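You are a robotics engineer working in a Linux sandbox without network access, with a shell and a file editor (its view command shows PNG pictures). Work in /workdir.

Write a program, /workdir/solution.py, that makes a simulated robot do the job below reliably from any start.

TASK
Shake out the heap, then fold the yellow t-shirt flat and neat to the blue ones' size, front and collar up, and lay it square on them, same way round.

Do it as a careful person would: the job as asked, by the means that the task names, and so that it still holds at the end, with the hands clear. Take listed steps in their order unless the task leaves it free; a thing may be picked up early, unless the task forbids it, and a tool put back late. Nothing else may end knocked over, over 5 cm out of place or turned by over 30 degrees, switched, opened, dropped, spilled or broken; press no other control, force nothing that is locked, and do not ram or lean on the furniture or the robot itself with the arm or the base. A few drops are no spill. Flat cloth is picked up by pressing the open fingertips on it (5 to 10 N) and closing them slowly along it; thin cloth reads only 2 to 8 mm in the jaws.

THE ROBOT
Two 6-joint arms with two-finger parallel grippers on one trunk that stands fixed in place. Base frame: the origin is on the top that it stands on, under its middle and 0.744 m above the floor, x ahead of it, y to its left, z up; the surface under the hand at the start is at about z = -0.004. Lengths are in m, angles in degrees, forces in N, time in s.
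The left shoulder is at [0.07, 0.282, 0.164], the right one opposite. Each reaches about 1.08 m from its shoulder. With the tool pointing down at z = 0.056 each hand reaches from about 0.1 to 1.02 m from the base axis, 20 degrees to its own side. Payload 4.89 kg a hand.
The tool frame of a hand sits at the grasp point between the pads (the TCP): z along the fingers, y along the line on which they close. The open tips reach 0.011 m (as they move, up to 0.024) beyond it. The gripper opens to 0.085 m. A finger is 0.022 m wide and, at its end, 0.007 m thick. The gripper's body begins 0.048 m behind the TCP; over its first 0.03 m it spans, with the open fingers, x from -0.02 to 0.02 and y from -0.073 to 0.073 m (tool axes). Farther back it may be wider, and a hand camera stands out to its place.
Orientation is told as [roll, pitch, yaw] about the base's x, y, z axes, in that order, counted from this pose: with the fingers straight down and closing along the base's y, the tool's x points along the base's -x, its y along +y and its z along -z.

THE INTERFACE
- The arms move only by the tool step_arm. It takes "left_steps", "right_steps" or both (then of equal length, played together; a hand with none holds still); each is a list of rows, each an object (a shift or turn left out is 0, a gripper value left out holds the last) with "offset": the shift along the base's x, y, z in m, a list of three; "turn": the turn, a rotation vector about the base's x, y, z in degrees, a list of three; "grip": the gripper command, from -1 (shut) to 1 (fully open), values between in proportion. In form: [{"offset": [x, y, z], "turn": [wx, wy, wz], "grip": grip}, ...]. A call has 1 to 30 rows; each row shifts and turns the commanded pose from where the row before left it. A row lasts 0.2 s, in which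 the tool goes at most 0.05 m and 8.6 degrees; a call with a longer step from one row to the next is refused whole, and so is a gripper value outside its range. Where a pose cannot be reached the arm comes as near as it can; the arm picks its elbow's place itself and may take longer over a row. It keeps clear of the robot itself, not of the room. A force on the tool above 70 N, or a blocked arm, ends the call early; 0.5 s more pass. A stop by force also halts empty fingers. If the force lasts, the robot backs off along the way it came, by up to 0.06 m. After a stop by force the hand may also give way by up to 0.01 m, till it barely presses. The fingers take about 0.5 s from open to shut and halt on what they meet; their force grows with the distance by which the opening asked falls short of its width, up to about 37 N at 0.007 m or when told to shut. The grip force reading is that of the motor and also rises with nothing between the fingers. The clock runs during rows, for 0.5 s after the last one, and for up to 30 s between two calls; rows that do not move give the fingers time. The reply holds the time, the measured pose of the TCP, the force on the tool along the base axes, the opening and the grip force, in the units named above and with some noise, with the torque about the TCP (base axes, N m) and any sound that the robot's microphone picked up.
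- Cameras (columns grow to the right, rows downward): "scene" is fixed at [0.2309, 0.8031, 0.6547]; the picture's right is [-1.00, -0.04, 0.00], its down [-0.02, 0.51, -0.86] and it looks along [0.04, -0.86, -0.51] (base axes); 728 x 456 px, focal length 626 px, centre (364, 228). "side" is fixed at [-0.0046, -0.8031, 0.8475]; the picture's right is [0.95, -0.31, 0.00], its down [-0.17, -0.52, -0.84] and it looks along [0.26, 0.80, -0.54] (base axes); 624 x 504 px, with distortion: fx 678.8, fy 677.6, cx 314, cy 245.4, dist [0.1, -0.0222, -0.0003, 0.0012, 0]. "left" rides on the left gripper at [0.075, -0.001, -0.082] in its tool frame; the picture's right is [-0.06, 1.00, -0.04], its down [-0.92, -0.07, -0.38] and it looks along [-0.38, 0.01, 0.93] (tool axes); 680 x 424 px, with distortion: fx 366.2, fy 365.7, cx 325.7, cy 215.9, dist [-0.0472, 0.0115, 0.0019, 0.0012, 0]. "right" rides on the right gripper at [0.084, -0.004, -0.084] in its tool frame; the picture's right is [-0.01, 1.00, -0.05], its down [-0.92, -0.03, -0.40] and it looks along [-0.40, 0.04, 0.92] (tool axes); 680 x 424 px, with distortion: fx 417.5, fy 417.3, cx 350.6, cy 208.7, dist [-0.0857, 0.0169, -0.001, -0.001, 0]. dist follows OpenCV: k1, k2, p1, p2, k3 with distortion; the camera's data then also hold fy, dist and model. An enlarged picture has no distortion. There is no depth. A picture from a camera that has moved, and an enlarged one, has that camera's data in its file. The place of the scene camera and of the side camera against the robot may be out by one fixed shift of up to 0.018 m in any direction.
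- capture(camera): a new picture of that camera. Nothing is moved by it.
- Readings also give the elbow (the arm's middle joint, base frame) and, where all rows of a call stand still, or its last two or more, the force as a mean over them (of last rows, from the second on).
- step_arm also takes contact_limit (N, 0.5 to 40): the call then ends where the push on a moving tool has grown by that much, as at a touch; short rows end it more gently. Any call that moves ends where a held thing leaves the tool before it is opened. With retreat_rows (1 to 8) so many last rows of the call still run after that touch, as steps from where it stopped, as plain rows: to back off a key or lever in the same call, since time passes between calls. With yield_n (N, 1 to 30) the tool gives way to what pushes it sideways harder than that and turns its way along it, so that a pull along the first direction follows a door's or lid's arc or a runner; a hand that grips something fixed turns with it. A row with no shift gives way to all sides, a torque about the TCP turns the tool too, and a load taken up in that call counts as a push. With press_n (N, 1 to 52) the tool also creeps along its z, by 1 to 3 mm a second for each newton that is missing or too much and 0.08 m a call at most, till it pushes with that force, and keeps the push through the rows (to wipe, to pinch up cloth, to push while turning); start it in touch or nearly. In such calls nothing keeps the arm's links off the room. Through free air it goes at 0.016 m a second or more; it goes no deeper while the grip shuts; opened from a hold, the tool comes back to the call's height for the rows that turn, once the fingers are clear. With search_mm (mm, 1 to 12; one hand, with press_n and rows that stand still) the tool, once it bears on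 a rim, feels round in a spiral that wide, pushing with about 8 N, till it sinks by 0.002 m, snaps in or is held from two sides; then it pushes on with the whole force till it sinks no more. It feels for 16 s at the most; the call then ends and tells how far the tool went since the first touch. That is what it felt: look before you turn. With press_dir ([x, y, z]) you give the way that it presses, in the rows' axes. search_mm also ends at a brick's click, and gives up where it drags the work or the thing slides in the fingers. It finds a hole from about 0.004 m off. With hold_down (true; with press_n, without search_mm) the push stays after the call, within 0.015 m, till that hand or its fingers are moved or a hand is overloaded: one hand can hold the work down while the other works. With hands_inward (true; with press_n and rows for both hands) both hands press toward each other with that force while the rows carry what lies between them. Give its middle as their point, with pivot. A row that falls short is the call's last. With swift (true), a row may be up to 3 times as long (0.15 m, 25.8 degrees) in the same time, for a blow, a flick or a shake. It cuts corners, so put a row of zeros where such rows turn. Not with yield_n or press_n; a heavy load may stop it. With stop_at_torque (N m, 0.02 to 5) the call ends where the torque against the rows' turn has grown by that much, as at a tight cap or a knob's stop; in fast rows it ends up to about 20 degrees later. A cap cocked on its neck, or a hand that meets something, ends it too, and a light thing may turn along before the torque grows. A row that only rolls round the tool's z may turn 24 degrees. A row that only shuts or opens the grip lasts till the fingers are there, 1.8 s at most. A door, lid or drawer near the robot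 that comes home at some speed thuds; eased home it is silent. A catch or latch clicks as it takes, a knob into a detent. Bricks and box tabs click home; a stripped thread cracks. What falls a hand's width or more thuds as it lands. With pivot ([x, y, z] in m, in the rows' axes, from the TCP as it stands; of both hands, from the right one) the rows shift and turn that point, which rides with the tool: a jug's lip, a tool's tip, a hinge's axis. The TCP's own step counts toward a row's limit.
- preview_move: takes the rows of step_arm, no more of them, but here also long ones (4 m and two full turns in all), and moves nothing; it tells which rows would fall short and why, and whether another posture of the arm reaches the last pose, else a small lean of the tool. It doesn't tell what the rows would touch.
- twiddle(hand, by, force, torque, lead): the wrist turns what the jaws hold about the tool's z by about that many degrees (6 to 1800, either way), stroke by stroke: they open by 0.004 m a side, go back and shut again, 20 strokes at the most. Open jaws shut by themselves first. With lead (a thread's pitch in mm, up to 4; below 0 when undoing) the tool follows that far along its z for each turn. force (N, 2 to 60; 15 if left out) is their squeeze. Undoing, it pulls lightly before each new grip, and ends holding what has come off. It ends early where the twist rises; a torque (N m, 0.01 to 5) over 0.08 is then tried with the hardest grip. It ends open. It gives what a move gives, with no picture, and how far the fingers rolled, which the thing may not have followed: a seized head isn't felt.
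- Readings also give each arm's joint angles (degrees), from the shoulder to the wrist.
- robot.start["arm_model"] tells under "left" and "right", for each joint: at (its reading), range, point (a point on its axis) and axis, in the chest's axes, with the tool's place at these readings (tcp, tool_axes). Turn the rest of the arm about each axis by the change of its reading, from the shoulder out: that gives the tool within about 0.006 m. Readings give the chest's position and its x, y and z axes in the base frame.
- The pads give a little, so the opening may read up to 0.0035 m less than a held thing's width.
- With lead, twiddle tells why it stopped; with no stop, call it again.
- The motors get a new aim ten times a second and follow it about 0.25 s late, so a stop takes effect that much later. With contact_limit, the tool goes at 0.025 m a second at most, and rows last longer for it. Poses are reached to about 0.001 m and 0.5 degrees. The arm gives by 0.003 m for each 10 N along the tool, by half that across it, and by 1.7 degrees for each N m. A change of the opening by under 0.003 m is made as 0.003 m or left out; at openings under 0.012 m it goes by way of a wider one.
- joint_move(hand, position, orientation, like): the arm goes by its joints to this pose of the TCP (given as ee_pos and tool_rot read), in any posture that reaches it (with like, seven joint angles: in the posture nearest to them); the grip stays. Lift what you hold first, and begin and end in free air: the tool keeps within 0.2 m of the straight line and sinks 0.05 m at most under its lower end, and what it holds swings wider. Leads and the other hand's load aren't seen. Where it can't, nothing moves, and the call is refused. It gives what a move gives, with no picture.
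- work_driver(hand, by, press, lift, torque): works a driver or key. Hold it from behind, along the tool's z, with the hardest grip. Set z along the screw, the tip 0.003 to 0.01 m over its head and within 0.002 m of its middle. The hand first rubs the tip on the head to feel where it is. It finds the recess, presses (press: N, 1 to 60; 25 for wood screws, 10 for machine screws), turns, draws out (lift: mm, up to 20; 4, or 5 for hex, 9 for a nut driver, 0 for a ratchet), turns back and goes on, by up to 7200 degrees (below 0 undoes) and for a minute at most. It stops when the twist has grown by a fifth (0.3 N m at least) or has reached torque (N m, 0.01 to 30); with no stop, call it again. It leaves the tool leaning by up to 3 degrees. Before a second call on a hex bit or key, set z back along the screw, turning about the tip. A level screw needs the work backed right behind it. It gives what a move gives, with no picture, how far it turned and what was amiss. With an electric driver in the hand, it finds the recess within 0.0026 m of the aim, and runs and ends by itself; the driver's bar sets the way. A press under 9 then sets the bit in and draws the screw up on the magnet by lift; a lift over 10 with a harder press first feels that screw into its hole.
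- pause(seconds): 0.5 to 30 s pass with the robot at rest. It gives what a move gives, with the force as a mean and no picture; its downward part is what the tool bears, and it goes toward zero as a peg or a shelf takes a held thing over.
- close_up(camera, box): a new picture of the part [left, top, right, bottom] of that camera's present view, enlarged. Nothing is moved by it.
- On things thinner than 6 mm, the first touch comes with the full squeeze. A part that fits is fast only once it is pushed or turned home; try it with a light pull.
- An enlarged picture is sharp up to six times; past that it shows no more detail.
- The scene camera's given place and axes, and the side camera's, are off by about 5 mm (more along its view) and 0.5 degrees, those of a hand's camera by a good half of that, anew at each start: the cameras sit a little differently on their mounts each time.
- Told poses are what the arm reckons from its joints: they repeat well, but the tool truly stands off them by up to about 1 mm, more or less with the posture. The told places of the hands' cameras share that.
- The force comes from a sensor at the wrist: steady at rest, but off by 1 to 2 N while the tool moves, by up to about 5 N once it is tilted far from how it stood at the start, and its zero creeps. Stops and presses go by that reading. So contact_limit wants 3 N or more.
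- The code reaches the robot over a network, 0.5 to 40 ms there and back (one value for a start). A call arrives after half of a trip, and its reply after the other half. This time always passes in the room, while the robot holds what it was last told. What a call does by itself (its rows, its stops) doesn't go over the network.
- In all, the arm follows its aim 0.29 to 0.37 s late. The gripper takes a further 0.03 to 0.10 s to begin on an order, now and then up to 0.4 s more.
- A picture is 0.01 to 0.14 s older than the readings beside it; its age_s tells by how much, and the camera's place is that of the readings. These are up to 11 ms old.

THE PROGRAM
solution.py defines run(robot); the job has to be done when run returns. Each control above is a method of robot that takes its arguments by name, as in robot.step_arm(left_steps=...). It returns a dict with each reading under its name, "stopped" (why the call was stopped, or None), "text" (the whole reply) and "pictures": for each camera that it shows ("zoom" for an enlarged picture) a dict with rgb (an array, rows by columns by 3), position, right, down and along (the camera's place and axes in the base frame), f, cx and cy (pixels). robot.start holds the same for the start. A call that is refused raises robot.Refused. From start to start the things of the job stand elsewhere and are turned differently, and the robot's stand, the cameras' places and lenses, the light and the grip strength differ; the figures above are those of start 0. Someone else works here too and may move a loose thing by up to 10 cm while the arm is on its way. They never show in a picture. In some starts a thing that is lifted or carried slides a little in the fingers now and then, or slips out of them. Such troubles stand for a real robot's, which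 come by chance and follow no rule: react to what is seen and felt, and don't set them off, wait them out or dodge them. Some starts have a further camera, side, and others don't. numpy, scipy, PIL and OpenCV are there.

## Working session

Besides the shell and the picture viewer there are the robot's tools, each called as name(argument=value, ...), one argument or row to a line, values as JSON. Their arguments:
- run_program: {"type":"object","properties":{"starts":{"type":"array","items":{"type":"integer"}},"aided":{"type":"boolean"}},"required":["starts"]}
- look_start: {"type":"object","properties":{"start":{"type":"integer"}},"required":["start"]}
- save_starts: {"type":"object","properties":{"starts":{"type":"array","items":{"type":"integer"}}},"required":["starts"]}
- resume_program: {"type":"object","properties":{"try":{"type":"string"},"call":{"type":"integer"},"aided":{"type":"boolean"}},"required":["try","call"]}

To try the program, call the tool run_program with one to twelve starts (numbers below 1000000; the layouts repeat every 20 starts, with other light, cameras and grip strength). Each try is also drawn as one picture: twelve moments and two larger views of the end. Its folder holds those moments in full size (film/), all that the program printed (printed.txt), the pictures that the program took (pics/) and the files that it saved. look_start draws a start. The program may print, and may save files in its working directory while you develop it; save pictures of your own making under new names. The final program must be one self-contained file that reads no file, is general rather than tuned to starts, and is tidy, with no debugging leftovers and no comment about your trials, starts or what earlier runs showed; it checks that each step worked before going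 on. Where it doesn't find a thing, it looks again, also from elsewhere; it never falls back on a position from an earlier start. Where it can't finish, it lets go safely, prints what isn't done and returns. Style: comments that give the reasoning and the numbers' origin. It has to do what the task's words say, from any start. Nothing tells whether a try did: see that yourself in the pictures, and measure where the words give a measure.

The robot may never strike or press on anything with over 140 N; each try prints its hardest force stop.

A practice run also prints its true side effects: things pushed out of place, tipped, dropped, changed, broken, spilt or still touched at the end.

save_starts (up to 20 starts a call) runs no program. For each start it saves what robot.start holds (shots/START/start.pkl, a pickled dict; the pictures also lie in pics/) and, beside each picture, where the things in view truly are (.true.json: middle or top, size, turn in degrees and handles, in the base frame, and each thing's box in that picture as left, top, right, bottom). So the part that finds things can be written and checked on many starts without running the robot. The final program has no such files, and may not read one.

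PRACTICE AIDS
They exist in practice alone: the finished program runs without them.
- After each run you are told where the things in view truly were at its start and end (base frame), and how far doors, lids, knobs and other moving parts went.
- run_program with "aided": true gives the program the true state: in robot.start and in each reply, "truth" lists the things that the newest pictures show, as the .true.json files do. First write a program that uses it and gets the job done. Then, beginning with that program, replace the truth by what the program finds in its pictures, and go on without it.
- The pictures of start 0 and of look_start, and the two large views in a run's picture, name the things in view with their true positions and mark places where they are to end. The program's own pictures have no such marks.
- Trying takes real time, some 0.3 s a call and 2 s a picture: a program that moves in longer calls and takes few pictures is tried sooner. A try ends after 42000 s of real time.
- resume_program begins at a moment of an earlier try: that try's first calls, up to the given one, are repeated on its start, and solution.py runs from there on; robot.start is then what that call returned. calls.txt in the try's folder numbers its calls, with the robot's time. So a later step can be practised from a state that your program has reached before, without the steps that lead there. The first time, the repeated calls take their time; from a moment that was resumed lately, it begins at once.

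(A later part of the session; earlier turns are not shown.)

```bash
cd /workdir && cat src/80_job.py; cat dev/wrap.py dev/res.py dev/build.sh dev/ed.py
```

```text
# ---------------------------------------------------------------------------- the job

class Folder(Observer):
    """Each step looks at the shirt, moves it once, and leaves it lying on the table."""

    def __init__(self, robot):
        super().__init__(robot)
        self.ranked, self.ranked_for = {}, None
        self.tried = []  # where the hands have gone for the shirt in vain since it was last lifted
        self.tolerance = 0.016  # for the folded shirt's size and place; it grows with each attempt

    def places(self, ranking):
        """A ranking of places takes some seconds, so it is kept while the pile stays where it is."""
        if self.ranked_for is None or np.linalg.norm(self.ranked_for - self.pile.middle) > 0.02:
            self.ranked, self.ranked_for = {}, self.pile.middle
        if ranking not in self.ranked:
            self.ranked[ranking] = ranking(self.room, self.stance, self.pile)
        return self.ranked[ranking]

    def best_laying(self, options, hanging, holders=None):
        """Of the options (cost, holds, end, ahead), the one that costs least with its plan."""
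        best, bound = (None, None), np.inf
        for option in sorted(options, key=lambda one: one[0])[:80]:
            if option[0] < bound - 1:
                tracks = laying_tracks(option[1], hanging, *option[2:], self.room.table_z)
                plan = plan_tracks(self.room, tracks[:, -4:] if holders else tracks, self.stance, holders, bound - option[0])
                if plan:
                    best, bound = (plan, option[1:]), option[0] + plan.cost
        return best

    def take_up(self, options, hanging, floor):
        """Pinches the shirt for the best of the options; gives that and its plan, or two Nones.
        Where a pinch has missed, it bites deeper the next time; after that, the place is left alone."""
        def tries(hold):
            return sum(np.linalg.norm(hold.rim - rim) < 0.03 for rim in self.tried)

        options = [(cost, [hold._replace(bite=hold.bite + 0.012 * tries(hold)) for hold in holds], end, ahead)
                   for cost, holds, end, ahead in options if max(map(tries, holds)) < 2]
        plan, option = self.best_laying(options, hanging)
        if plan:
            self.tried += [hold.rim for hold in option[0]]
            if not self.pinch(plan, floor):
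                raise Missed
            self.tried = []
        return plan, option

    def shake_and_lay(self, options, hanging, floor=0.11):
        """Takes the shirt up, shakes it and lays it down. Gives the way it was drawn, or None if
        none of the options can be reached."""
        plan, option = self.take_up(options, hanging, floor)
        if plan is None:
            return None
        holds, end, ahead = option
        self.shirt_area = np.vstack([self.shirt_area, end])
        self.follow(plan.stances[3:-4], CARRY_ROW)
        if len(holds) == 2:
            tracks = laying_tracks(holds, hanging, end, ahead, self.room.table_z, self.pull_taut())
            taut = plan_tracks(self.room, tracks[:, -4:], self.stance, plan.hands)
            if taut and self.room.is_free([self.stance, taut.stances[0]]):
                plan = taut
            self.follow(plan.stances[-5:-4])
        self.shake()
        self.finish(plan, -4, LAY_ROW)
        side = 0.24 if len(holds) == 2 else 0.08
        self.shirt_area = placed([[0.02, side], [0.02, -side], [-hanging, side], [-hanging, -side]], end, ahead)
        return ahead

    def draw_out(self, mask, drawn, bite):
        """Hangs the shirt up by one tip and lays it in a line. What hung lowest, and so lies last,
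        is a hem corner or a cuff; that tip is the one to take the next time."""
        tips, pile = tips_of(mask), depth_inside(polygon_mask(corners_of(self.pile)))
        last = min((rim @ drawn for rim, _, _ in tips), default=0.0)
        options = []
        for rim, out, angle in tips:
            on_pile = sample(pile, rim - bite * out)[0] > 0  # then the fingers stay clear of the blue cloth
            holds = [Hold(rim, out, bite, (PILE_HEIGHT + 0.005) * on_pile)]
            options += [(place.cost + angle / 10 + 100 * (rim @ drawn - last) + 20 * on_pile, holds, place.origin, place.along)
                        for place in self.places(line_places)[:8]]
        return self.shake_and_lay(options, LINE_LENGTH, 0.16)

    def spread_by_ends(self, mask, drawn):
        """Stretches the shirt between the two ends of its line. It then hangs flat but for one fold."""
        tips = sorted(tips_of(mask), key=lambda tip: tip[0] @ drawn)
        if np.linalg.norm(tips[0][0] - tips[-1][0]) < 0.43:
            return None
        holds = [Hold(rim, unit(out + sign * drawn), BITE) for (rim, out, _), sign in ((tips[0], -1), (tips[-1], 1))]
        options = [(place.cost - 2 * perp(place.along) @ unit(pair[0].rim - pair[1].rim), pair, place.origin, place.along)
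                   for pair in (holds, holds[::-1]) for place in self.places(spread_places)]
        return self.shake_and_lay(options, 0.32)

    def lay_flat(self, view, mask, shirt, by_hem):
        """Hangs the shirt up by its hem or its shoulders and lays it on its front, if possible
        where it can be folded."""
        sign = 1 if by_hem else -1
        holds = []
        for side in (sign, -sign):  # the first is on the left, seen from the shirt's middle
            across = side * perp(shirt.down)
            if by_hem:
                point = rim_near(mask, on_shirt(shirt, (HEM - [0.035, 0]) * [1, side]), across)
                point, out = point - 0.02 * across + 0.03 * shirt.down, shirt.down
            else:
                point, out = on_shirt(shirt, SHOULDER * [1, side]), unit(0.4 * across - shirt.down)
            holds.append(Hold(rim_near(mask, point, out), out, BITE))
        if front_is_up(view, mask, shirt):
            holds.reverse()
        held = HEM[0] * shirt.size - BITE if by_hem else SHOULDER[0] + BITE
        hanging = held + 0.01 if by_hem else HEM[0] * shirt.size - held
        final = self.places(folding_places)
        options = [(place.cost, holds, place.origin + held * place.along, sign * place.along) for place in final]
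        drawn = self.shake_and_lay(options, hanging)
        if drawn is None:  # turn it as far as possible toward that place
            options = [(place.cost - 30 * face * place.along @ final[0].along, holds[::face],
                        place.origin + held * place.along, sign * place.along)
                       for place in self.places(flat_places) for face in (1, -1)]
            drawn = self.shake_and_lay(options, hanging)
        return drawn

    def ready_to_fold(self, view, mask, shirt, lays):
        return lies_flat(view, mask, shirt, lays) and all(
            plan_tracks(self.room, tracks, self.stance) for tracks in folding_moves(shirt, self.pile, self.room.table_z, mask))

    def shake_out(self):
        """Works the shirt from any state to lying flat on its front; gives its mask and its shape."""
        drawn = self.free_the_hands()  # the way that the shirt was last laid
        hung, lays = int(drawn.any()), 0  # how often in a row it was laid by one hand, or flat
        hem_first = True  # the two ends take turns, since a twist stays in the end that is held
        for _ in range(20):
            view, mask = self.find_the_shirt()
            shirt, laid = fit_shirt(mask), None
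            # A crumpled shirt covers under half of its 0.145 square metres, and its rim follows the
            # outline for less than 0.7 m, by chance.
            known = area_of(mask) > 0.075 and shirt.matched.sum() > 68
            if known and self.ready_to_fold(view, mask, shirt, lays):
                return mask, shirt
            try:
                for by_hem in (hem_first, not hem_first) if known and lays < 6 else ():
                    if worst_gap(shirt, HEM if by_hem else SHOULDER, 0.06) < 0.03:
                        laid = self.lay_flat(view, mask, shirt, by_hem)
                    if laid is not None:
                        hem_first = not by_hem
                        break
                lays = 0 if laid is None else lays + 1
                if laid is None and hung >= 2:
                    laid = self.spread_by_ends(mask, drawn)
                drawn = self.draw_out(mask, drawn, BITE if drawn.any() else 0.04) if laid is None else laid
                hung = hung + 1 if laid is None else 0
            except Missed:
                continue
            if drawn is None:
                self.tried = []
                raise Failed("no tip of the shirt can be caught")
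        raise Failed("the shirt doesn't come to lie flat")

    def free_the_hands(self):
        """If the shirt has slipped from one hand, the other lays it in a line. Else it is set down."""
        holders = [hand for hand in HANDS if self.holds_cloth(hand)]
        now = by_hand(self.stance)[holders[0]] if len(holders) == 1 else None
        if now is not None and now[2] > 0.08:
            hold = Hold(now[:2], direction(now[3] + 90), BITE)
            options = [(place.cost, [hold], place.origin, place.along) for place in self.places(line_places)]
            plan, option = self.best_laying(options, LINE_LENGTH, holders)
            if plan:
                self.travel(plan.stances[0], 0.4)
                self.finish(plan, 1, LAY_ROW)
                self.shirt_area = np.array([option[1], option[1] - LINE_LENGTH * option[2]])
                return option[2]
        self.let_go()
        return np.zeros(2)

    def pinch_layers(self, tracks_for, mask, thickness):
        """Pinches the shirt, looking again after a miss. The last time, less thickness will do."""
        for least in (thickness, thickness, thickness / 3):
            plan = plan_near(self.room, tracks_for(mask), self.stance)
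            if self.pinch(plan, thickness=least):
                return plan
            mask = self.find_the_shirt(0.007)[1]
        raise Failed("the fingers don't catch the cloth")

    def fold_side(self, mask, shirt, side, height):
        """A cuff that was turned under lies on top after the fold, and would make a lump. It is stroked
        out at this height; much lower, the fingers would drag the shirt along."""
        table_z, width = self.room.table_z, self.pile.width
        plan = self.pinch_layers(functools.partial(side_fold_tracks, shirt, side, width, table_z), mask, 0.0012)
        self.finish(plan, 3, FOLD_ROW, 0.04)
        if not sleeve_is_out(mask, shirt, side):
            self.stroke(cuff_track(shirt, side, width, table_z + height, mask))

    def fold(self, mask, shirt):
        """Both sides go in over the back, then the hem goes up to the collar. Two layers of cloth
        read at least 1.5 mm in the jaws, and four layers 2.1 mm."""
        self.tolerance += 0.002  # so that the shirt gets onto the pile in the end, even if not at its best
        self.fold_side(mask, shirt, 1, 0.015)
        self.fold_side(self.find_the_shirt(0.007)[1], shirt, -1, 0.021)
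        mask, strip = self.check_fold(strip_of(shirt, self.pile.width), 0.007, smooth=False)
        plan = self.pinch_layers(functools.partial(half_fold_tracks, strip, self.room.table_z), mask, 0.0021)
        self.finish(plan, 3, FOLD_ROW)
        return self.check_fold(halved(strip), 0.012, smooth=True)

    def check_fold(self, expected, height, smooth):
        """The mask and the Parcel of the shirt, if it is folded as expected."""
        def look():
            view, mask = self.find_the_shirt(height)
            return mask, folded_square(view, mask, expected, self.tolerance, smooth)

        self.shirt_area = corners_of(expected) + 0.02 * expected.up  # from that side, the hem's shadow shows
        return self.insist(look, 2)

    def stack(self, mask, parcel):
        """Carries the folded shirt onto the pile. Its eight layers read 5 mm or more in the jaws, which
        open wide at the end so that they spread the fold out again."""
        self.find_the_pile()
        plan = self.pinch_layers(functools.partial(stacking_tracks, parcel, self.pile, self.room.table_z), mask, 0.005)
        self.follow(plan.stances[3:7], FOLD_ROW)
        self.finish(plan, 7, (0.03, 8.3), 0.06)
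        self.shirt_area = corners_of(self.pile)

    def insist(self, step, attempts, until=np.inf):
        """Repeats a step that fails, so often at most, and not after that time on the robot's clock."""
        for left in reversed(range(attempts)):
            try:
                return step()
            except Failed as failure:
                if not left or self.reading["time_s"] > until:
                    raise
                print("Trying again:", failure)

    def fold_and_check(self):
        self.insist(lambda: self.stack(*self.fold(*self.shake_out())), 10, 1400)
        tolerance = min(self.tolerance, 0.022)  # the task allows 2.5 cm, and the cameras may be out by 3 mm
        self.insist(lambda: check_on_pile(*self.find_the_shirt(PILE_HEIGHT + 0.02), self.pile, tolerance), 2)

    def work(self):
        """Once through takes about 200 s. A shirt that lies badly on the pile is only taken off again
        while there is ample time to get it back there."""
        self.insist(self.survey, 3, 300)
        self.insist(self.fold_and_check, 3, 800)


def run(robot):
    folder = Folder(robot)
    try:
        folder.work()
    except Failed as failure:
        print("Not done: the shirt doesn't lie neatly folded on the pile:", failure)
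        with contextlib.suppress(Failed):
            folder.let_go()

# ---- development wrapper: logs and keeps what the program saw
import traceback
_run = run
def _short(x):
    if isinstance(x, np.ndarray): return np.round(x, 3).tolist() if x.size < 13 else f'<{x.shape}>'
    if isinstance(x, (float, np.floating)): return round(float(x), 3)
    if isinstance(x, (tuple, list)): return [_short(y) for y in x] if len(x) < 8 else f'<{len(x)}>'
    return x if isinstance(x, (int, str, bool, type(None), np.bool_)) else type(x).__name__
def run(robot):
    robot = Proxy(robot); G = globals(); state = {}
    def traced(owner, name, tag=False):
        f = G[name] if owner is None else getattr(owner, name)
        def g(*a, **k):
            t = time.process_time()
            if tag: robot.tag = name; robot.log('>>', name, *[_short(x) for x in a[1:] if not isinstance(x, View) and not (isinstance(x, np.ndarray) and x.size > 12)])
            try: r = f(*a, **k)
            except Exception as e: robot.log('!!', name, repr(e)); raise
            robot.log('==', name, _short(r), f'cpu {time.process_time() - t:.1f}'); return r
        G.__setitem__(name, g) if owner is None else setattr(owner, name, g)
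    for n in TRACE_F: traced(None, n)
    for n in TRACE_M: traced(Folder, n)
    for n in TRACE_T: traced(Folder, n, True)
    old = Folder.search
    def search(self, what, *a):
        v, m = old(self, what, *a); state['self'] = self
        with open(f'seen_{robot.n:03d}_{what.split()[1]}_{robot.tag}.pkl', 'wb') as f:
            pickle.dump(dict(pic=v.picture, hand=v.hand, poses=v.poses, height=self.room.table_z + a[-1], mask=np.packbits(m), truth=dict(robot.truth), stance=self.stance, pile=self.pile and tuple(self.pile),
                             room=(self.room.wall_normal, self.room.wall_distance, self.room.left_edge, self.room.table_z)), f)
        if robot.last['time_s'] - robot.start['time_s'] > SIM_LIMIT or os.path.exists('/workdir/STOP'): raise KeyboardInterrupt
        return v, m
    Folder.search = search
    for n, cams in SNAPS.items():
        def mk(f, n=n, cams=cams):
            def g(self, *a, **k):
                try: return f(self, *a, **k)
                finally: robot.snap(n, *cams)
            return g
        setattr(Folder, n, mk(getattr(Folder, n)))
    follow = Folder.follow
    def follow2(self, *a, **k):
        follow(self, *a, **k)
        if robot.tag == 'stack' and robot.truth and (self.holds_cloth('left') or len(a) > 2): robot.snap('stage', 'right')
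    Folder.follow = follow2
    if ONCE: Folder.work = lambda self: (self.insist(self.survey, 3, 300), self.fold_and_check())
    try:
        G.get('dev_run', _run)(robot)
        if 'dev_run' not in G and 'oblique' in G: oblique(state['self'], robot, state['self'].pile.middle, 0.04, 'obl')
    except KeyboardInterrupt: robot.log('TIME LIMIT')
    except Exception: robot.log('EXC', traceback.format_exc())
    robot.log('END')
TRACE_F = ['shift_between', 'find_collar', 'fit_pile', 'crease_area', 'folded_square', 'check_on_pile']
TRACE_M = ['best_laying', 'pull_taut', 'ready_to_fold', 'pinch']
TRACE_T = ['calibrate', 'draw_out', 'spread_by_ends', 'lay_flat', 'free_the_hands', 'fold', 'stack']
SNAPS = {}
SIM_LIMIT = 380
ONCE = True

import glob
def setup(robot, tr, call):
    f = [f for f in sorted(glob.glob(f'/workdir/runs/{tr}/seen_*yellow*')) if int(f.split('seen_')[1][:3]) <= call][-1]; d = pickle.load(open(f, 'rb'))
    robot.last = robot.pause(seconds=0.5); robot.start = dict(robot.last, pictures={h: robot.capture(h)['pictures'][h] for h in HANDS})
    robot.start['pictures'].update({c: 1 for c in ('scene', 'side') if c in pickle.load(open(f'/workdir/runs/{tr}/start.pkl', 'rb')).get('pictures', {})})
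    b = Folder(robot); b.room = Room(*d['room'][:2]); b.room.left_edge, b.room.table_z = d['room'][2:]; b.pile = Parcel(*d['pile'])
    b.room.space = depth_inside(b.room.table() & ~FEET & ~polygon_mask(corners_of(b.pile)))
    b.shirt_area = outline(np.unpackbits(d['mask'])[:MAP_XY[..., 0].size].reshape(MAP_XY.shape[:2]) > 0)
    return b
def oblique(b, robot, xy, z, tag, n=2):
    """low views of a place, for judging the thickness"""
    done = []
    for a in (0, 90, 180, 270, 45, 135, 225, 315):
        for hand in HANDS[::-1]:
            if a in done or len(done) >= n: continue
            t = np.array([*xy, z]); d = direction(heading(b.pile.up) + a)
            p = b.cameras[hand].aimed(np.array([t + [*(0.24 * d), 0.17]]), t, [wrap(heading(-d))])
            if b.room.arm_clearance(hand, p)[1][0] < 0.015: continue
            st = with_idle_hand(b.room, hand, p, b.stance, 0.15)
            if st is None: continue
            b.travel(st[0], 0.16, {hand: FULL_OPEN}); robot.snap(tag, hand); done.append(a)
cd /workdir && cat src/*.py dev/proxy.py dev/wrap.py "$@" > solution.py && python3 -c "import ast;ast.parse(open('/workdir/solution.py').read())"
def sub(path, old, new, count=1):
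    s=open(path).read(); assert old in s, (path, old); open(path,'w').write(s.replace(old,new,count))
def between(path, first, last, new):
    s=open(path).read(); a=s.index(first); b=s.index(last,a+1) if last else len(s); open(path,'w').write(s[:a]+new+s[b:])
```

```bash
cd /workdir && cat dev/lib.py dev/t43.py dev/t40.py dev/t45.py dev/t38.py dev/t36.py dev/fake.py dev/proxy.py; ls runs | tail -30
```

```text
import glob, pickle, json, sys, time, os
for _f in sorted(glob.glob('/workdir/src/*.py')):
    exec(compile(open(_f).read(), _f, 'exec'))
sys.path.insert(0,'/workdir/dev')
from caps import grid
np.set_printoptions(precision=3, suppress=True, linewidth=200)
def pose_from(p, rpy):
    R = Rotation.from_euler('xyz', rpy, degrees=True); z = R.apply(UP)
    lean = unit(z[:2]) * math.degrees(math.acos(min(1, z[2])))
    rest = Rotation.from_rotvec([-lean[1], lean[0], 0], degrees=True).inv() * R
    return pose(p, p[2], rest.as_rotvec(degrees=True)[2], lean)
def poses_of(r): return {h: pose_from(r[h+'_ee_pos'], r[h+'_tool_rot']) for h in HANDS}
WALLS=[(-10,.709),(14,.621),(7.5,.741),(14.5,.669),(11,.629),(-2.5,.739),(-5.5,.703),(4,.729),(32,.563),(4.5,.703),(-2,.725),(9,.737),(8,.707),(-4.5,.739),(0,.663),(-8,.715),(-12.5,.663),(-10,.721),(3,.711),(-5,.651)]
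import re
def start_of(f): return int(re.search(r'start(\d+)',f)[1])
def load_view(f, z=0.0):
    d=pickle.load(open(f,'rb')); hand='left' if '_left_' in f else 'right'
    return View(d['pic'],hand,poses_of(d['last']),z), d
def crop(im, box=(0.05,0.75,-0.2,0.6)):
    (c0,r0),(c1,r1)=np.round(to_cells([[box[0],box[2]],[box[1],box[3]]])).astype(int); return im[r0:r1,c0:c1]
def gray(a,lo,hi): return np.repeat((np.clip((a-lo)/(hi-lo),0,1)*255).astype(np.uint8)[...,None],3,-1)
def table_of(f,v):
    a,dist=WALLS[start_of(f)%20]; n=direction(a)
    t=(MAP_XY@n<dist-0.012)&(MAP_XY[...,0]>-0.06)&(MAP_XY[...,1]>-0.55)&(np.linalg.norm(MAP_XY,axis=-1)>0.07)
    for h in HANDS: t&=np.abs(MAP_XY-BASE[h][:2]).max(-1)>0.108
    e=find_table_edge([v],[a+90])
    if e[2]>0.05: t&=MAP_XY@e[0]<e[1]-0.012
    return t&v.seen,perp(n)
def shirt_of(f,z=0.0):
    v,d=load_view(f,z); t,g=table_of(f,v); p=find_blue(v,t); p=grow(largest_part(p),0) if grow(p,-12).any() else p&False
    return v,d,find_shirt(v,t&~grow(p,3),g),p
def sub(path, old, new, count=1):
    s=open(path).read(); assert old in s, (path, old); open(path,'w').write(s.replace(old,new,count))
exec(open('/workdir/dev/seen.py').read().split("if __name__")[0])
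v,m,d=load_seen('runs/030_start103/seen_085_yellow_lay_flat.pkl'); room=room_of(d); st=d['stance']
print(st)
o=np.array([-0.393,0.92]); holds=[Hold(np.array([0.112,0.091]),o,0.028),Hold(np.array([0.369,0.193]),o,0.028)]
tr=laying_tracks(holds,0.422*0.943-0.018,np.array([0.263,0.128]),np.array([-0.349,0.937]),room.table_z)
plan=plan_tracks(room,tr,st); print(plan.cost,plan.stances[0])
route=find_route(room,st,plan.stances[0],room.table_z+0.11); print(np.array(route).reshape(-1,12))
rows=blend([route[0],*np.repeat(route[1:-1],2,0),route[-1]],TRAVEL_ROW); print(len(rows))
for s in blend([st,*rows[:6]],(0.03,8)):
    a,b=(arm_balls(h,p)[0][0] for h,p in by_hand(s).items()); D=np.linalg.norm(a[:,None]-b,axis=-1); G=D-KEEP_OUT[:,None]-KEEP_OUT
    k=np.argsort(G,axis=None)[:4]; print(s.ravel(),[(int(i),int(j),round(1000*G[i,j]),round(1000*D[i,j])) for i,j in zip(*np.unravel_index(k,G.shape))])
# edges in the frame of the last flat picture, through the folds
exec(open('/workdir/dev/seen.py').read().split("if __name__")[0])
for run in sorted(sys.argv[1:]):
    F=sorted(glob.glob(f'{run}/seen_*yellow*')); D=[pickle.load(open(f,'rb')) for f in F]
    M=[np.unpackbits(d['mask'])[:MAP_XY[...,0].size].reshape(MAP_XY.shape[:2])>0 for d in D]; H=[round(d['height']-d['room'][3],3) for d in D]
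    for k in range(len(F)-1):
        if not (H[k]==0.004 and H[k+1]==0.007): continue
        s=fit_shirt(M[k]); ax=np.array([s.down,perp(s.down)]).T; print(run,'pile w/2',round(D[k]['pile'][3]*500),'size',round(s.size,3))
        for j in range(k,len(F)):
            if j>k and H[j] not in (0.007,0.012): break
            f,d,m=F[j],D[j],M[j]; p=(MAP_XY[m]-s.neck)@ax; o=''
            for side in (1,-1):
                o+=f" | "+' '.join(f"{1000*(side*p[np.abs(p[:,0]-x)<0.012,1]).max(initial=0):3.0f}" for x in (0.03,0.105,0.2,0.3,0.39))
            t=d['truth'].get('shirt')
            if t: o+=f" | neck {np.round(1000*(t['neck'][:2]-s.neck)@ax)} hem {np.round(1000*(np.array(t['own_corners'])[:2,:2]-s.neck)@ax).ravel()} cuffs {np.round(1000*(np.array(t['own_corners'])[2:,:2]-s.neck)@ax).ravel()} z {1000*(t['top_z']-d['room'][3]):.0f}"
            print('  ',f[22:26],d['hand'][0],o)
# when did the blue shirts move?
import pickle,glob,sys,numpy as np
for run in sorted(sys.argv[1:]):
    last=None
    for f in sorted(glob.glob(run+'/cap_*.pkl')):
        T=sorted([t for t in pickle.load(open(f,'rb'))['truth'] or [] if 'blue' in t['name']],key=lambda t:-t['top_z'])
        if not T or T[0]['top_z']<0.026: continue
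        c=np.array(T[0]['corners']+[T[0]['centre']])
        if last is not None:
            d=np.linalg.norm(c[:,None]-last,axis=-1).min(1)
            if d.max()>0.004: print(f,(1000*d).round(),T[0]['top_z'])
        last=c
exec(open('/workdir/dev/seen.py').read().split("if __name__")[0])
for run in sorted(sys.argv[1:]):
    for f in [f for f in sorted(glob.glob(f'{run}/seen_*yellow_stack*')) if pickle.load(open(f,'rb'))['height']>0.03]:
        v,m,d=load_seen(f); P=Parcel(*d['pile']); top=fit_parcel(m,P.up); t=d['truth'].get('shirt')
        try: check_on_pile(v,m,P,0.018); r='ok'
        except Failed as e: r=str(e)
        print(f[5:25],f"neck {1000*(find_collar(v,m,top)-P.middle)@perp(P.up):.0f} true {1000*(t['neck'][:2]-P.middle)@perp(P.up) if t else 0:.0f} crease",*[f'{1e4*crease_area(v,m,k):.1f}' for k in (0.1,0.15,0.25)],r)
# measures of strips, parcels and final states
exec(open('/workdir/dev/seen.py').read().split("if __name__")[0])
out={'strip':[],'parcel':[],'top':[]}
for run in sorted(sys.argv[1:]):
    F=sorted(glob.glob(f'{run}/seen_*yellow*')); D=[pickle.load(open(f,'rb')) for f in F]
    M=[np.unpackbits(d['mask'])[:MAP_XY[...,0].size].reshape(MAP_XY.shape[:2])>0 for d in D]; A=[area_of(m) for m in M]; H=[round(d['height']-d['room'][3],3) for d in D]
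    for i in range(1,len(F)):
        P=D[i]['pile'] and Parcel(*D[i]['pile'])
        if H[i]==0.007 and A[i]<0.087<A[i-1]:
            k=max(j for j in range(i) if H[j]==0.004); s=fit_shirt(M[k]); e=strip_of(s,P.width); kind='strip'
        elif H[i]==0.012 and H[i-1]==0.007: e=halved(strip); kind='parcel'
        elif H[i]>0.04: e=P; kind='top'
        else: continue
        p=fit_parcel(M[i],e.up); ax=np.array([e.up,perp(e.up)]).T; v=load_seen(F[i])[0]
        if kind=='strip': strip=p
        stick=-sample(depth_inside(polygon_mask(corners_of(p))),outline(M[i])).min()
        t=D[i]['truth'].get('shirt'); pm=M[i].copy()
        if kind=='top':
            c=blur(v.colours(),1.0); pm&=~grow(grow(np.abs(c-np.median(c[pm],0))[...,1:].max(-1)>0.3,-1)&grow(pm,-5),0)
        out[kind].append(f"{F[i][5:25]} {kind} mid {1000*(p.middle-e.middle)@ax} turn {wrap(heading(p.up)-heading(e.up)):4.1f} dl {1000*(p.length-e.length):3.0f} dw {1000*(p.width-P.width):3.0f} corner {1000*np.abs((corners_of(p)-corners_of(e))@ax).max():3.0f} stick {1000*stick:2.0f} fill {A[i]/p.length/p.width:.2f} crease "+' '.join(f'{1e4*crease_area(v,pm,k):4.1f}' for k in (0.15,0.25))+(f" neck {1000*(t['neck'][:2]-p.middle)@perp(p.up):3.0f}" if t else ''))
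np.set_printoptions(precision=0)
for k in out: print('\n'.join(re.sub(r'\.\d{2,3}(?=[ \]]+(-?\d+\.\d* *\]| turn))','',l) for l in out[k]))
# kinematic stand-in for the robot, to catch programming errors: shows a fixed table picture
exec(open('/workdir/dev/lib.py').read())
class Fake:
    Refused=RuntimeError
    def __init__(s,k):
        s.start=pickle.load(open(f'/workdir/shots/{k}/start.pkl','rb')); s.r={a:b for a,b in s.start.items() if a!='pictures'}; s.r['text']=''
        s.cams={h:HandCamera(s.start['pictures'][h],poses_of(s.r)[h]) for h in HANDS}
        vs=[load_view(f)[0] for p in ('005_left','008_left','003_right','009_right') for f in glob.glob(f'/workdir/runs/006_start{k}/cap_{p}*.pkl')]
        num=sum(v.rgb*(blur(grow(v.seen,-12),6)[...,None]*v.seen[...,None]*3**i+1e-6) for i,v in enumerate(vs)); den=sum(blur(grow(v.seen,-12),6)[...,None]*v.seen[...,None]*3**i+1e-6 for i,v in enumerate(vs)); s.map=(num/den).astype(np.uint8)
    def step_arm(s,left_steps=None,right_steps=None,swift=False,contact_limit=None):
        s.r['stopped']=None
        for h,rows in (('left',left_steps),('right',right_steps)):
            for row in rows or []:
                assert np.linalg.norm(row['offset'])<=0.05*(3 if swift else 1) and np.linalg.norm(row['turn'])<=8.6*(3 if swift else 1),row
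                s.r[h+'_ee_pos']=(np.array(s.r[h+'_ee_pos'])+row['offset']).round(4).tolist()
                s.r[h+'_tool_rot']=(Rotation.from_rotvec(row['turn'],degrees=True)*Rotation.from_euler('xyz',s.r[h+'_tool_rot'],degrees=True)).as_euler('xyz',degrees=True).tolist()
                if 'grip' in row: s.r[h+'_opening']=max(0.002,(row['grip']+1)/2*0.085)
                if contact_limit and s.r[h+'_ee_pos'][2]<0.02: s.r['stopped']='touch'; break
        s.r['time_s']+=0.2*len(left_steps or right_steps)+0.5; return dict(s.r)
    def capture(s,camera):
        if camera not in HANDS: return dict(pictures={camera:s.start['pictures'][camera]})
        p=s.cams[camera].at(poses_of(s.r)[camera]); p['dist']=[0]*5; H,W=p['rgb'].shape[:2]; u,v=np.meshgrid(np.arange(W),np.arange(H))
        d=((u-p['cx'])/p['f'])[...,None]*p['right']+((v-p['cy'])/p.get('fy',p['f']))[...,None]*p['down']+p['along']
        xy=p['position'][:2]-d[...,:2]/d[...,2:]*p['position'][2]; p['rgb']=np.clip(cv2.remap(s.map,to_cells(xy).astype(np.float32),None,cv2.INTER_LINEAR)+np.random.normal(size=(H,W,3))*1.5,0,255).astype(np.uint8)
        p['position']=p['position']-tool_axes(poses_of(s.r)[camera])@[0.004,-0.006,0]
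        return dict(pictures={camera:p})
os.makedirs('/tmp/fake_start1',exist_ok=True); os.chdir('/tmp/fake_start1'); os.system('rm -f *')
G={}; exec(open('/workdir/solution.py').read(),G); G['SIM_LIMIT']=float(sys.argv[2]); G['run'](Fake(int(sys.argv[1])))

import os, pickle, time
def start_no(): return int(os.getcwd().split('start')[-1].split('_')[0])
class Proxy:
    def __init__(s, r):
        s.r = r; s.start = r.start; s.Refused = r.Refused; s.t0 = time.time(); s.n = 0; s.f = open('log.txt', 'w'); s.last = r.start; s.tag = ''
        s.truth = {}; s.note(r.start)
        pickle.dump(r.start, open('start.pkl', 'wb'))
    def note(s, r):
        tr = r.get('truth') or []
        for t in tr:
            if 'yellow' in t['name']: s.truth['shirt'] = t
        bl = sorted([t for t in tr if 'blue' in t['name']], key=lambda t: -t['top_z'])
        if bl: s.truth['pile'] = bl[0]
    def log(s, *a): print(f'[{time.time()-s.t0:5.0f} {s.last["time_s"]:6.1f} #{s.n}]', *a, flush=True, file=s.f)
    def step_arm(s, **kw):
        r = s.last = s.r.step_arm(**kw); s.n += 1
        n = len(kw.get('left_steps') or kw.get('right_steps'))
        extra = [l for l in r['text'].split('\n') if not l.startswith(('time_s', 'left_', 'right_', 'chest', 'left joints', 'right joints'))]
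        s.log(f'  {n}r', *[f'{k}={v}' for k, v in kw.items() if 'steps' not in k], *[f"{h[0]}:{r[h+'_ee_pos']} F{r[h+'_ft_force']} o{r[h+'_opening']*1000:.1f}".replace(', ', ',') for h in HANDS], *extra)
        return r
    def preview_move(s, **kw):
        s.n += 1; return s.r.preview_move(**kw)
    def pause(s, **kw):
        s.n += 1; s.last = s.r.pause(**kw); return s.last
    def capture(s, camera):
        r = s.r.capture(camera=camera); s.n += 1; s.note(r)
        with open(f'cap_{s.n:03d}_{camera}_{s.tag}.pkl', 'wb') as f: pickle.dump({'pic': r['pictures'][camera], 'truth': r.get('truth'), 'last': {k: v for k, v in s.last.items() if k != 'pictures'}}, f)
        t = s.truth.get('shirt')
        s.log('  cap', camera, s.tag, *([t['own_corners'], t['neck'], t['lies_open'], t['top_z']] if t and r.get('truth') else []))
        return r
    def snap(s, tag, *cams):
        old, s.tag = s.tag, tag
        for c in cams or ('scene', 'side'):
            if c in s.start['pictures'] or c in HANDS or not s.start['pictures']: s.capture(c)
        s.tag = old
    def close_up(s, camera, box):
        r = s.r.close_up(camera=camera, box=box); s.n += 1
        with open(f'cap_{s.n:03d}_{camera}_zoom{s.tag}.pkl', 'wb') as f: pickle.dump({'pic': r['pictures']['zoom'], 'truth': r.get('truth'), 'last': {k: v for k, v in s.last.items() if k != 'pictures'}}, f)
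        s.log('  zoom', camera, box, r['pictures']['zoom']['rgb'].shape)
        return r
023_start80
023_start81
023_start82
023_start83
023_start84
023_start87
023_start88
023_start89
023_start92
023_start94
023_start96
023_start99
024_start92
025_start92
026_start92
027_start92
028_start92
029_start92
030_start101
030_start103
030_start104
030_start105
030_start106
030_start108
030_start110
030_start111
030_start112
030_start113
030_start115
030_start116
```

```bash
cd /workdir && cat dev/ends.py dev/seen.py dev/caps.py dev/t20.py dev/t42.py; ls runs/030_start104 | head -80
```

```text
# final views of a batch: top view with pile outline + oblique views
exec(open('/workdir/dev/seen.py').read().split("if __name__")[0])
T=[]
for run in sorted(sys.argv[1:]):
    F=[f for f in sorted(glob.glob(f'{run}/seen_*yellow_stack*')) if pickle.load(open(f,'rb'))['height']>0.03]
    for f in F:
        v,m,d=load_seen(f); P=Parcel(*d['pile']); n=380; R=0.16; g=(np.arange(n)+0.5)/n*2*R-R
        xy=placed(np.stack(np.meshgrid(-g,-g,indexing='ij'),-1),P.middle,P.up)
        im=cv2.remap(v.picture['rgb'],project(v.picture,np.dstack([xy,np.full((n,n),d['height'])])).astype(np.float32),None,cv2.INTER_CUBIC)
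        A=np.array([P.up,perp(P.up)]).T; rel=lambda x:(np.asarray(x)[...,:2]-P.middle)@A
        px=lambda p: np.round((R-rel(p))/(2*R)*n)[...,::-1].astype(np.int32)
        cv2.polylines(im,[px(corners_of(P))],True,(0,0,255))
        for p in px(outline(m))[::2]: cv2.circle(im,tuple(map(int,p)),0,(255,0,0),-1)
        p=fit_parcel(m,P.up); t=d['truth'].get('shirt'); b=d['truth'].get('pile')
        pr=np.median((print_of(v,m)-p.middle-p.length/2*p.up)@A,0)
        print(f[5:27],'mid',rel(p.middle),'turn',round(wrap(heading(p.up)-heading(P.up)),1),'dsize',np.array([p.length-P.length,p.width-P.width]),'corner',np.abs((corners_of(p)-corners_of(P))@A).max().round(3),'fill',round(area_of(m)/p.length/p.width,2),'print',pr,*(['thick',round(t['top_z']-b['top_z'],3),'neck',rel(t['neck']),'hem',rel(t['own_corners'][:2])[:,0],'cen',rel(t['centre'])-rel(b['centre'])] if t and b else []))
        cv2.putText(im,f[9:27],(3,12),0,0.45,(255,255,255),1); T.append(im)
        O=sorted(glob.glob(f'{run}/cap_*obl.pkl')) if f==F[-1] else []
        if O: 
            o=[cv2.resize(pickle.load(open(x,'rb'))['pic']['rgb'][::-1,::-1][100:,20:-20],(380,190),interpolation=cv2.INTER_AREA) for x in O]; T.append(np.vstack(o))
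grid(T,4)
# viewer for seen_*.pkl: COLS R SCALE files -> my/m.png
exec(open('/workdir/dev/lib.py').read())
def load_seen(f):
    d=pickle.load(open(f,'rb')); v=View(d['pic'],d['hand'],d['poses'],d['height'])
    m=np.unpackbits(d['mask'])[:MAP_XY[...,0].size].reshape(MAP_XY.shape[:2])>0
    return v,m,d
def room_of(d):
    r=Room(*d['room'][:2]); r.left_edge,r.table_z=d['room'][2:]
    if d['pile']: r.space=depth_inside(r.table()&~FEET&~polygon_mask(corners_of(Parcel(*d['pile']))))
    return r
def draw(f,R,S,fit=True,mask=None,vd=None):
    v,m,d=vd or load_seen(f)
    if mask is not None: m=mask
    o=outline(m); c=(o.min(0)+o.max(0))/2
    n=int(2*R/CELL*S); g=(np.arange(n)+0.5)/n*2*R-R
    xy=np.stack(np.meshgrid(c[0]-g,c[1]-g,indexing='ij'),-1)
    px=project(v.picture,np.dstack([xy,np.full((n,n),d['height'])])).astype(np.float32)
    im=cv2.remap(v.picture['rgb'],px,None,cv2.INTER_CUBIC)
    P=lambda p: np.round(((c-np.asarray(p)[...,:2]+R)/(2*R)*n)[...,::-1]).astype(np.int32)
    for p in P(o)[::2]: cv2.circle(im,tuple(map(int,p)),0,(255,0,0),-1)
    txt=re.sub(r'.*runs/\d+_start|\.pkl|seen_|yellow_','',f)
    if 'yellow' in f and fit:
        s=fit_shirt(m); t2=f'a{area_of(m):.3f} m{s.matched.sum()} s{s.size:.2f} F{int(front_is_up(v,m,s))}'
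        if s.matched.sum()>60:
            for p,k in zip(P(on_shirt(s,RIM)),s.matched): cv2.circle(im,tuple(map(int,p)),1,(0,255,0) if k else (0,0,0),-1)
        cv2.putText(im,t2,(3,n-5),0,0.42,(255,255,255),1)
    t=d['truth'].get('shirt')
    if t:
        for p,col in zip(t['own_corners']+[t['neck']],[(255,0,0),(255,0,255),(0,200,0),(0,255,255),(0,0,255)]): cv2.circle(im,tuple(map(int,P(p))),4,col,1)
    cv2.putText(im,txt,(3,12),0,0.42,(255,255,255),1)
    return im
if __name__=='__main__':
    grid([draw(f,float(sys.argv[2]),float(sys.argv[3])) for f in sys.argv[4:]],int(sys.argv[1]))
import sys, glob, pickle, re, numpy as np, cv2
sys.path.insert(0,'/workdir/dev')
from vis0 import project
def tile(f, w, marks=True):
    d=pickle.load(open(f,'rb')); im=d['pic']['rgb'].copy()
    if marks:
      for t in d.get('truth') or []:
        if 'own_corners' in t:
            for p,c in zip(t['own_corners']+[t['neck']],[(255,0,0),(255,0,255),(0,255,0),(0,255,255),(0,0,255)]):
                uv=project(d['pic'],p)
                if np.isfinite(uv).all(): cv2.circle(im,tuple(int(v) for v in uv),4,c,1)
    im=cv2.resize(im,(w,int(w*im.shape[0]/im.shape[1])),interpolation=cv2.INTER_AREA if w<im.shape[1] else cv2.INTER_CUBIC)
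    h=int(w*0.624); out=np.zeros((h,w,3),np.uint8)
    if im.shape[0]>h+2: im=cv2.resize(im,(int(w*h/im.shape[0]),h))
    out[:im.shape[0],:im.shape[1]]=im[:h]
    cv2.putText(out,re.sub(r'.*runs/|\.pkl|cap_','',f),(3,14),0,0.5,(255,0,0),1)
    return out
def grid(T,cols,out='my/m.png'):
    h=max(t.shape[0] for t in T); w=max(t.shape[1] for t in T)
    T=[np.pad(t,((0,h-t.shape[0]),(0,w-t.shape[1]),(0,0))) for t in T]
    while len(T)%cols: T.append(np.zeros_like(T[0]))
    cv2.imwrite(out,np.vstack([np.hstack(T[i:i+cols]) for i in range(0,len(T),cols)])[...,::-1])
if __name__=='__main__':
    grid([tile(f,int(sys.argv[2])) for f in sys.argv[3:]],int(sys.argv[1]))
exec(open('/workdir/dev/lib.py').read())
from multiprocessing import Pool
cv2.setNumThreads(1)
L=pickle.load(open('dev/layouts.pkl','rb'))
st=np.array([[0.4,0.3,0.3,0,0,0],[0.4,-0.2,0.3,0,0,0.]])
def room_of(k):
    a,dist,le,P=L[k]; P=Parcel(*P); room=Room(direction(a),dist); room.left_edge=le; room.space=depth_inside(room.table()&~FEET&~polygon_mask(corners_of(P))); return room,P
def job(k):
    room,P=room_of(k); t=time.process_time(); R=folding_places(room,st,P); out=f'{k} pile {np.round(P.middle,2)} {heading(P.up):.0f} cpu {time.process_time()-t:.0f} n {len(R)}'
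    rng=np.random.default_rng(1)
    for p in R[:2]:
        c=lambda o,al:[(lambda q: round(q.cost) if q else 99)(plan_tracks(room,tr,st)) for tr in folding_moves(Shirt(o,al,1.0,None,None),P,0)]
        ok=np.mean([np.array(c(p.origin+0.012*rng.normal(size=2),direction(heading(p.along)+3*rng.normal())))<99 for _ in range(8)],0)
        out+=f' | {p.cost:.0f} {np.round(p.origin,2)} {heading(p.along):.0f} gap {sample(room.space,placed(RIM,p.origin,p.along)).min():.3f} {c(p.origin,p.along)} {np.round(ok,1)}'
    return out
if __name__=='__main__':
    with Pool(2) as p:
        for o in p.imap(job,[int(a) for a in sys.argv[1:]] or sorted(L)): print(o,flush=True)
# every lay_flat's result
exec(open('/workdir/dev/seen.py').read().split("if __name__")[0])
for run in sorted(sys.argv[1:]):
    L=[(int(re.search(r'#(\d+)',l)[1]),l.strip().endswith('True')) for l in open(run+'/log.txt') if '>> lay_flat' in l]
    for f in sorted(glob.glob(f'{run}/seen_*yellow_lay_flat*')+glob.glob(f'{run}/seen_*yellow_spread*')):
        n=int(f.split('seen_')[1][:3]); k=[h for c,h in L if c<n]
        v,m,d=load_seen(f); s=fit_shirt(m); body=np.abs(RIM[:,1])<HEM[1]+0.001
        across=(outline(m)-s.neck)@perp(s.down); t=d['truth'].get('shirt'); ax=np.array([s.down,perp(s.down)]).T
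        seamless=polygon_mask(on_shirt(s,[[0.03,-0.11],[0.03,0.11],[0.39,0.11],[0.39,-0.11]]))
        print(f[5:17],n,'spr' if 'spread' in f else 'hem' if k[-1] else 'sh ',f'area {area_of(m):.3f} m {s.matched.sum():3d} size {s.size:.2f} F{int(front_is_up(v,m,s))} body {s.matched[body].mean():.2f} gap {1000*np.abs(s.gaps[body]).max():3.0f} hemgap {1000*worst_gap(s,HEM,0.06):3.0f} shgap {1000*worst_gap(s,SHOULDER,0.06):3.0f} sleeves {1000*across.max():.0f} {-1000*across.min():.0f} crease {1e4*crease_area(v,m&seamless,0.2):4.1f}',*(['neck',np.round(1000*(t['neck'][:2]-s.neck)@ax),'hem',np.round(1000*(np.array(t['own_corners'])[:2,:2]-s.neck)@ax[:,1])] if t else []))
    print()
calls.txt
cap_002_left_.pkl
cap_004_right_.pkl
cap_006_right_.pkl
cap_008_right_.pkl
cap_014_left_calibrate.pkl
cap_016_left_calibrate.pkl
cap_018_right_calibrate.pkl
cap_020_right_calibrate.pkl
cap_022_right_free_the_hands.pkl
cap_031_left_draw_out.pkl
cap_040_left_draw_out.pkl
cap_051_left_spread_by_ends.pkl
cap_062_left_lay_flat.pkl
cap_064_right_lay_flat.pkl
cap_073_right_fold.pkl
cap_080_right_fold.pkl
cap_087_left_fold.pkl
cap_094_left_fold.pkl
cap_096_right_stack.pkl
cap_103_right_stage.pkl
cap_105_right_stage.pkl
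cap_107_right_stage.pkl
cap_109_right_stack.pkl
cap_111_right_stack.pkl
cap_113_left_obl.pkl
cap_115_right_obl.pkl
film
film.png
log.txt
pics
printed.txt
seen_006_blue_.pkl
seen_008_yellow_.pkl
seen_022_yellow_free_the_hands.pkl
seen_031_yellow_draw_out.pkl
seen_040_yellow_draw_out.pkl
seen_051_yellow_spread_by_ends.pkl
seen_064_yellow_lay_flat.pkl
seen_073_yellow_fold.pkl
seen_080_yellow_fold.pkl
seen_087_yellow_fold.pkl
seen_094_yellow_fold.pkl
seen_096_blue_stack.pkl
seen_109_yellow_stack.pkl
seen_111_yellow_stack.pkl
solution.py
start.pkl
```

```bash
cd /workdir && python3 dev/ends.py runs/030_* 2>&1 | cut -c1-260; python3 dev/t36.py runs/030_* | cut -c1-170
```

```text
030_start101/seen_167_ mid [0.006 0.005] turn 1.5 dsize [0.007 0.009] corner 0.012 fill 0.95 print [-0.154 -0.006] thick 0.034 neck [ 0.112 -0.007] hem [0.103 0.105] cen [-0.007  0.004]
030_start104/seen_109_ mid [-0.004 -0.002] turn -0.5 dsize [0.01  0.023] corner 0.014 fill 0.89 print [-0.141 -0.007] thick 0.04 neck [ 0.096 -0.015] hem [0.073 0.095] cen [-0.017 -0.005]
030_start104/seen_111_ mid [-0.004 -0.001] turn -1.0 dsize [0.014 0.025] corner 0.015 fill 0.87 print [-0.144 -0.008] thick 0.04 neck [ 0.096 -0.015] hem [0.073 0.095] cen [-0.017 -0.005]
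030_start105/seen_114_ mid [ 0.009 -0.003] turn -2.5 dsize [ 0.01  -0.014] corner 0.018 fill 0.95 print [-0.148 -0.017] thick 0.038 neck [ 0.11 -0.02] hem [0.079 0.082] cen [-0.005 -0.003]
030_start105/seen_116_ mid [ 0.009 -0.004] turn -2.0 dsize [ 0.007 -0.013] corner 0.015 fill 0.93 print [-0.141 -0.021] thick 0.038 neck [ 0.11 -0.02] hem [0.079 0.082] cen [-0.005 -0.003]
030_start106/seen_100_ mid [0.002 0.008] turn 0.0 dsize [0.006 0.018] corner 0.017 fill 0.95 print [-0.148 -0.015] thick 0.034 neck [0.105 0.005] hem [0.097 0.089] cen [-0.013  0.011]
030_start108/seen_105_ mid [ 0.004 -0.001] turn 2.0 dsize [ 0.012 -0.001] corner 0.013 fill 0.94 print [-0.145 -0.012] thick 0.036 neck [0.106 0.015] hem [0.087 0.08 ] cen [-0.01  -0.001]
030_start110/seen_106_ mid [ 0.006 -0.002] turn -2.0 dsize [0.013 0.006] corner 0.016 fill 0.95 print [-0.139 -0.014] thick 0.036 neck [ 0.107 -0.02 ] hem [0.073 0.073] cen [-0.009  0.   ]
030_start110/seen_108_ mid [-0.    -0.001] turn -3.0 dsize [0.02  0.009] corner 0.015 fill 0.93 print [-0.134 -0.014] thick 0.036 neck [ 0.107 -0.02 ] hem [0.073 0.073] cen [-0.009  0.   ]
030_start111/seen_108_ mid [ 0.007 -0.002] turn -0.5 dsize [0.011 0.012] corner 0.014 fill 0.96 print [-0.143  0.002] thick 0.035 neck [0.111 0.004] hem [0.081 0.091] cen [-0.003  0.   ]
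030_start112/seen_116_ mid [0.003 0.003] turn -1.5 dsize [0.01  0.014] corner 0.013 fill 0.93 print [-0.157 -0.006] thick 0.036 neck [ 0.106 -0.007] hem [0.102 0.091] cen [-0.013 -0.   ]
030_start115/seen_104_ mid [0.004 0.001] turn 5.0 dsize [0.008 0.011] corner 0.016 fill 0.94 print [-0.138 -0.019] thick 0.034 neck [0.097 0.009] hem [0.083 0.09 ] cen [-0.01   0.003]
030_start116/seen_177_ mid [-0.003 -0.008] turn -1.0 dsize [0.    0.024] corner 0.022 fill 0.9 print [-0.144 -0.012] thick 0.035 neck [ 0.092 -0.006] hem [0.107 0.1  ] cen [-0.014 -0.007]
030_start116/seen_179_ mid [-0.002 -0.007] turn -0.5 dsize [-0.005  0.021] corner 0.018 fill 0.92 print [-0.137 -0.016] thick 0.035 neck [ 0.092 -0.006] hem [0.107 0.1  ] cen [-0.014 -0.007]
030_start101/seen_14 strip mid [-3 -0] turn -1.8 dl   9 dw   6 corner  11 stick  3 fill 0.97 crease 89.8 38.0 neck   9
030_start103/seen_16 strip mid [-10  -1] turn -11.2 dl -11 dw  64 corner  69 stick 12 fill 0.83 crease 117.2 59.8 neck  60
030_start104/seen_08 strip mid [-8 -4] turn -1.0 dl   6 dw   7 corner  13 stick 10 fill 0.97 crease 87.6 36.6 neck  -0
030_start105/seen_09 strip mid [ -0 -10] turn -2.3 dl  -5 dw -12 corner  25 stick  8 fill 0.95 crease 72.5 29.9 neck  21
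030_start106/seen_07 strip mid [ 3  -5] turn -1.9 dl  -0 dw  14 corner  20 stick  6 fill 0.97 crease 75.2 26.4 neck  10
030_start108/seen_08 strip mid [-3  4] turn  0.3 dl  -2 dw   1 corner   6 stick  9 fill 0.97 crease 98.2 44.0 neck  -9
030_start110/seen_08 strip mid [-5 -2] turn -1.8 dl   3 dw   6 corner  12 stick  8 fill 0.97 crease 80.0 23.8 neck  10
030_start111/seen_08 strip mid [-0 -2] turn  1.1 dl   8 dw   9 corner  11 stick 10 fill 0.95 crease 61.1 22.9 neck -10
030_start112/seen_09 strip mid [-4 -2] turn -1.4 dl   9 dw   3 corner  11 stick  6 fill 0.96 crease 76.1 19.8 neck   8
030_start113/seen_16 strip mid [-0 -7] turn -2.1 dl  19 dw  17 corner  24 stick  4 fill 0.93 crease 99.5 31.9 neck  13
030_start115/seen_08 strip mid [-3  1] turn -0.2 dl  -0 dw   6 corner   6 stick  6 fill 0.97 crease 53.9 15.0 neck   2
030_start116/seen_09 strip mid [ -1 -11] turn -1.2 dl   3 dw -27 corner  30 stick  8 fill 0.94 crease 70.4 34.2 neck   4
030_start116/seen_15 strip mid [4 1] turn  1.1 dl   0 dw   8 corner   9 stick  6 fill 0.97 crease 74.0 37.4 neck   3
030_start101/seen_15 parcel mid [-2 -0 ] turn  1.0 dl  -4 dw  11 corner   6 stick  2 fill 0.98 crease 24.1 13.8 neck  12
030_start104/seen_09 parcel mid [ 1 -0] turn -1.0 dl   2 dw  10 corner   4 stick  6 fill 0.96 crease  6.8  0.0 neck   6
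030_start105/seen_10 parcel mid [ 1 -3] turn  3.0 dl  -2 dw -13 corner   9 stick  2 fill 0.99 crease  5.4  1.2 neck  18
030_start106/seen_08 parcel mid [19   4] turn  2.5 dl  53 dw  16 corner  50 stick 10 fill 0.84 crease 10.9  2.2 neck   5
030_start108/seen_09 parcel mid [ 1 -4] turn  3.0 dl  -2 dw   3 corner  11 stick  3 fill 0.96 crease 12.8  0.0 neck -11
030_start110/seen_09 parcel mid [-11   1] turn -1.0 dl -10 dw   6 corner  18 stick  2 fill 0.99 crease 22.8  1.8 neck  13
030_start111/seen_09 parcel mid [-4 -2] turn -0.5 dl   1 dw   6 corner   6 stick  4 fill 0.94 crease 17.2  3.1 neck  -3
030_start112/seen_10 parcel mid [-1 -2] turn -2.0 dl  -2 dw   3 corner   6 stick  4 fill 0.97 crease 12.9  3.8 neck  12
030_start115/seen_09 parcel mid [-0.1   -2] turn -1.5 dl   1 dw   7 corner   6 stick  4 fill 0.97 crease 24.6  8.0 neck   6
030_start116/seen_16 parcel mid [ 0 -1] turn  0.5 dl   6 dw  11 corner   4 stick  4 fill 0.96 crease  2.5  0.0 neck   3
030_start101/seen_16 top mid [6 4] turn  1.5 dl   7 dw   9 corner  12 stick  6 fill 0.95 crease  6.6  0.5 neck -14
030_start104/seen_10 top mid [-3 -1] turn -0.5 dl  10 dw  23 corner  14 stick  6 fill 0.89 crease 14.1  2.7 neck -13
030_start104/seen_11 top mid [-3 -0] turn -1.0 dl  14 dw  25 corner  15 stick  9 fill 0.87 crease 13.8  0.8 neck -13
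030_start105/seen_11 top mid [ 9.    -2] turn -2.5 dl  10 dw -14 corner  18 stick  4 fill 0.95 crease 18.9  5.8 neck -13
030_start105/seen_11 top mid [ 8 -3 ] turn -2.0 dl   7 dw -13 corner  15 stick  4 fill 0.93 crease 16.8  5.2 neck -13
030_start106/seen_10 top mid [2 8] turn  0.0 dl   6 dw  18 corner  17 stick  6 fill 0.95 crease 13.2  2.1 neck  -4
030_start108/seen_10 top mid [ 4 -1] turn  2.0 dl  12 dw  -1 corner  13 stick  4 fill 0.94 crease 20.2  5.8 neck  12
030_start110/seen_10 top mid [ 5 -1] turn -2.0 dl  13 dw   6 corner  16 stick  4 fill 0.95 crease  2.9  0.0 neck -15
030_start110/seen_10 top mid [-0 -0] turn -3.0 dl  20 dw   9 corner  15 stick  4 fill 0.93 crease 10.3  0.0 neck -14
030_start111/seen_10 top mid [ 7 -2] turn -0.5 dl  11 dw  12 corner  14 stick  6 fill 0.96 crease 19.1  4.0 neck   7
030_start112/seen_11 top mid [3  2] turn -1.5 dl  10 dw  14 corner  13 stick  4 fill 0.93 crease  4.8  0.3 neck  -7
030_start115/seen_10 top mid [3  1] turn  5.0 dl   8 dw  11 corner  16 stick  4 fill 0.94 crease  8.4  0.0 neck  -1
030_start116/seen_17 top mid [-2 -8 ] turn -1.0 dl   0 dw  24 corner  22 stick  4 fill 0.90 crease  6.2  0.6 neck   4
030_start116/seen_17 top mid [-2 -6] turn -0.5 dl  -5 dw  21 corner  18 stick  4 fill 0.92 crease  8.0  1.1 neck   1
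```

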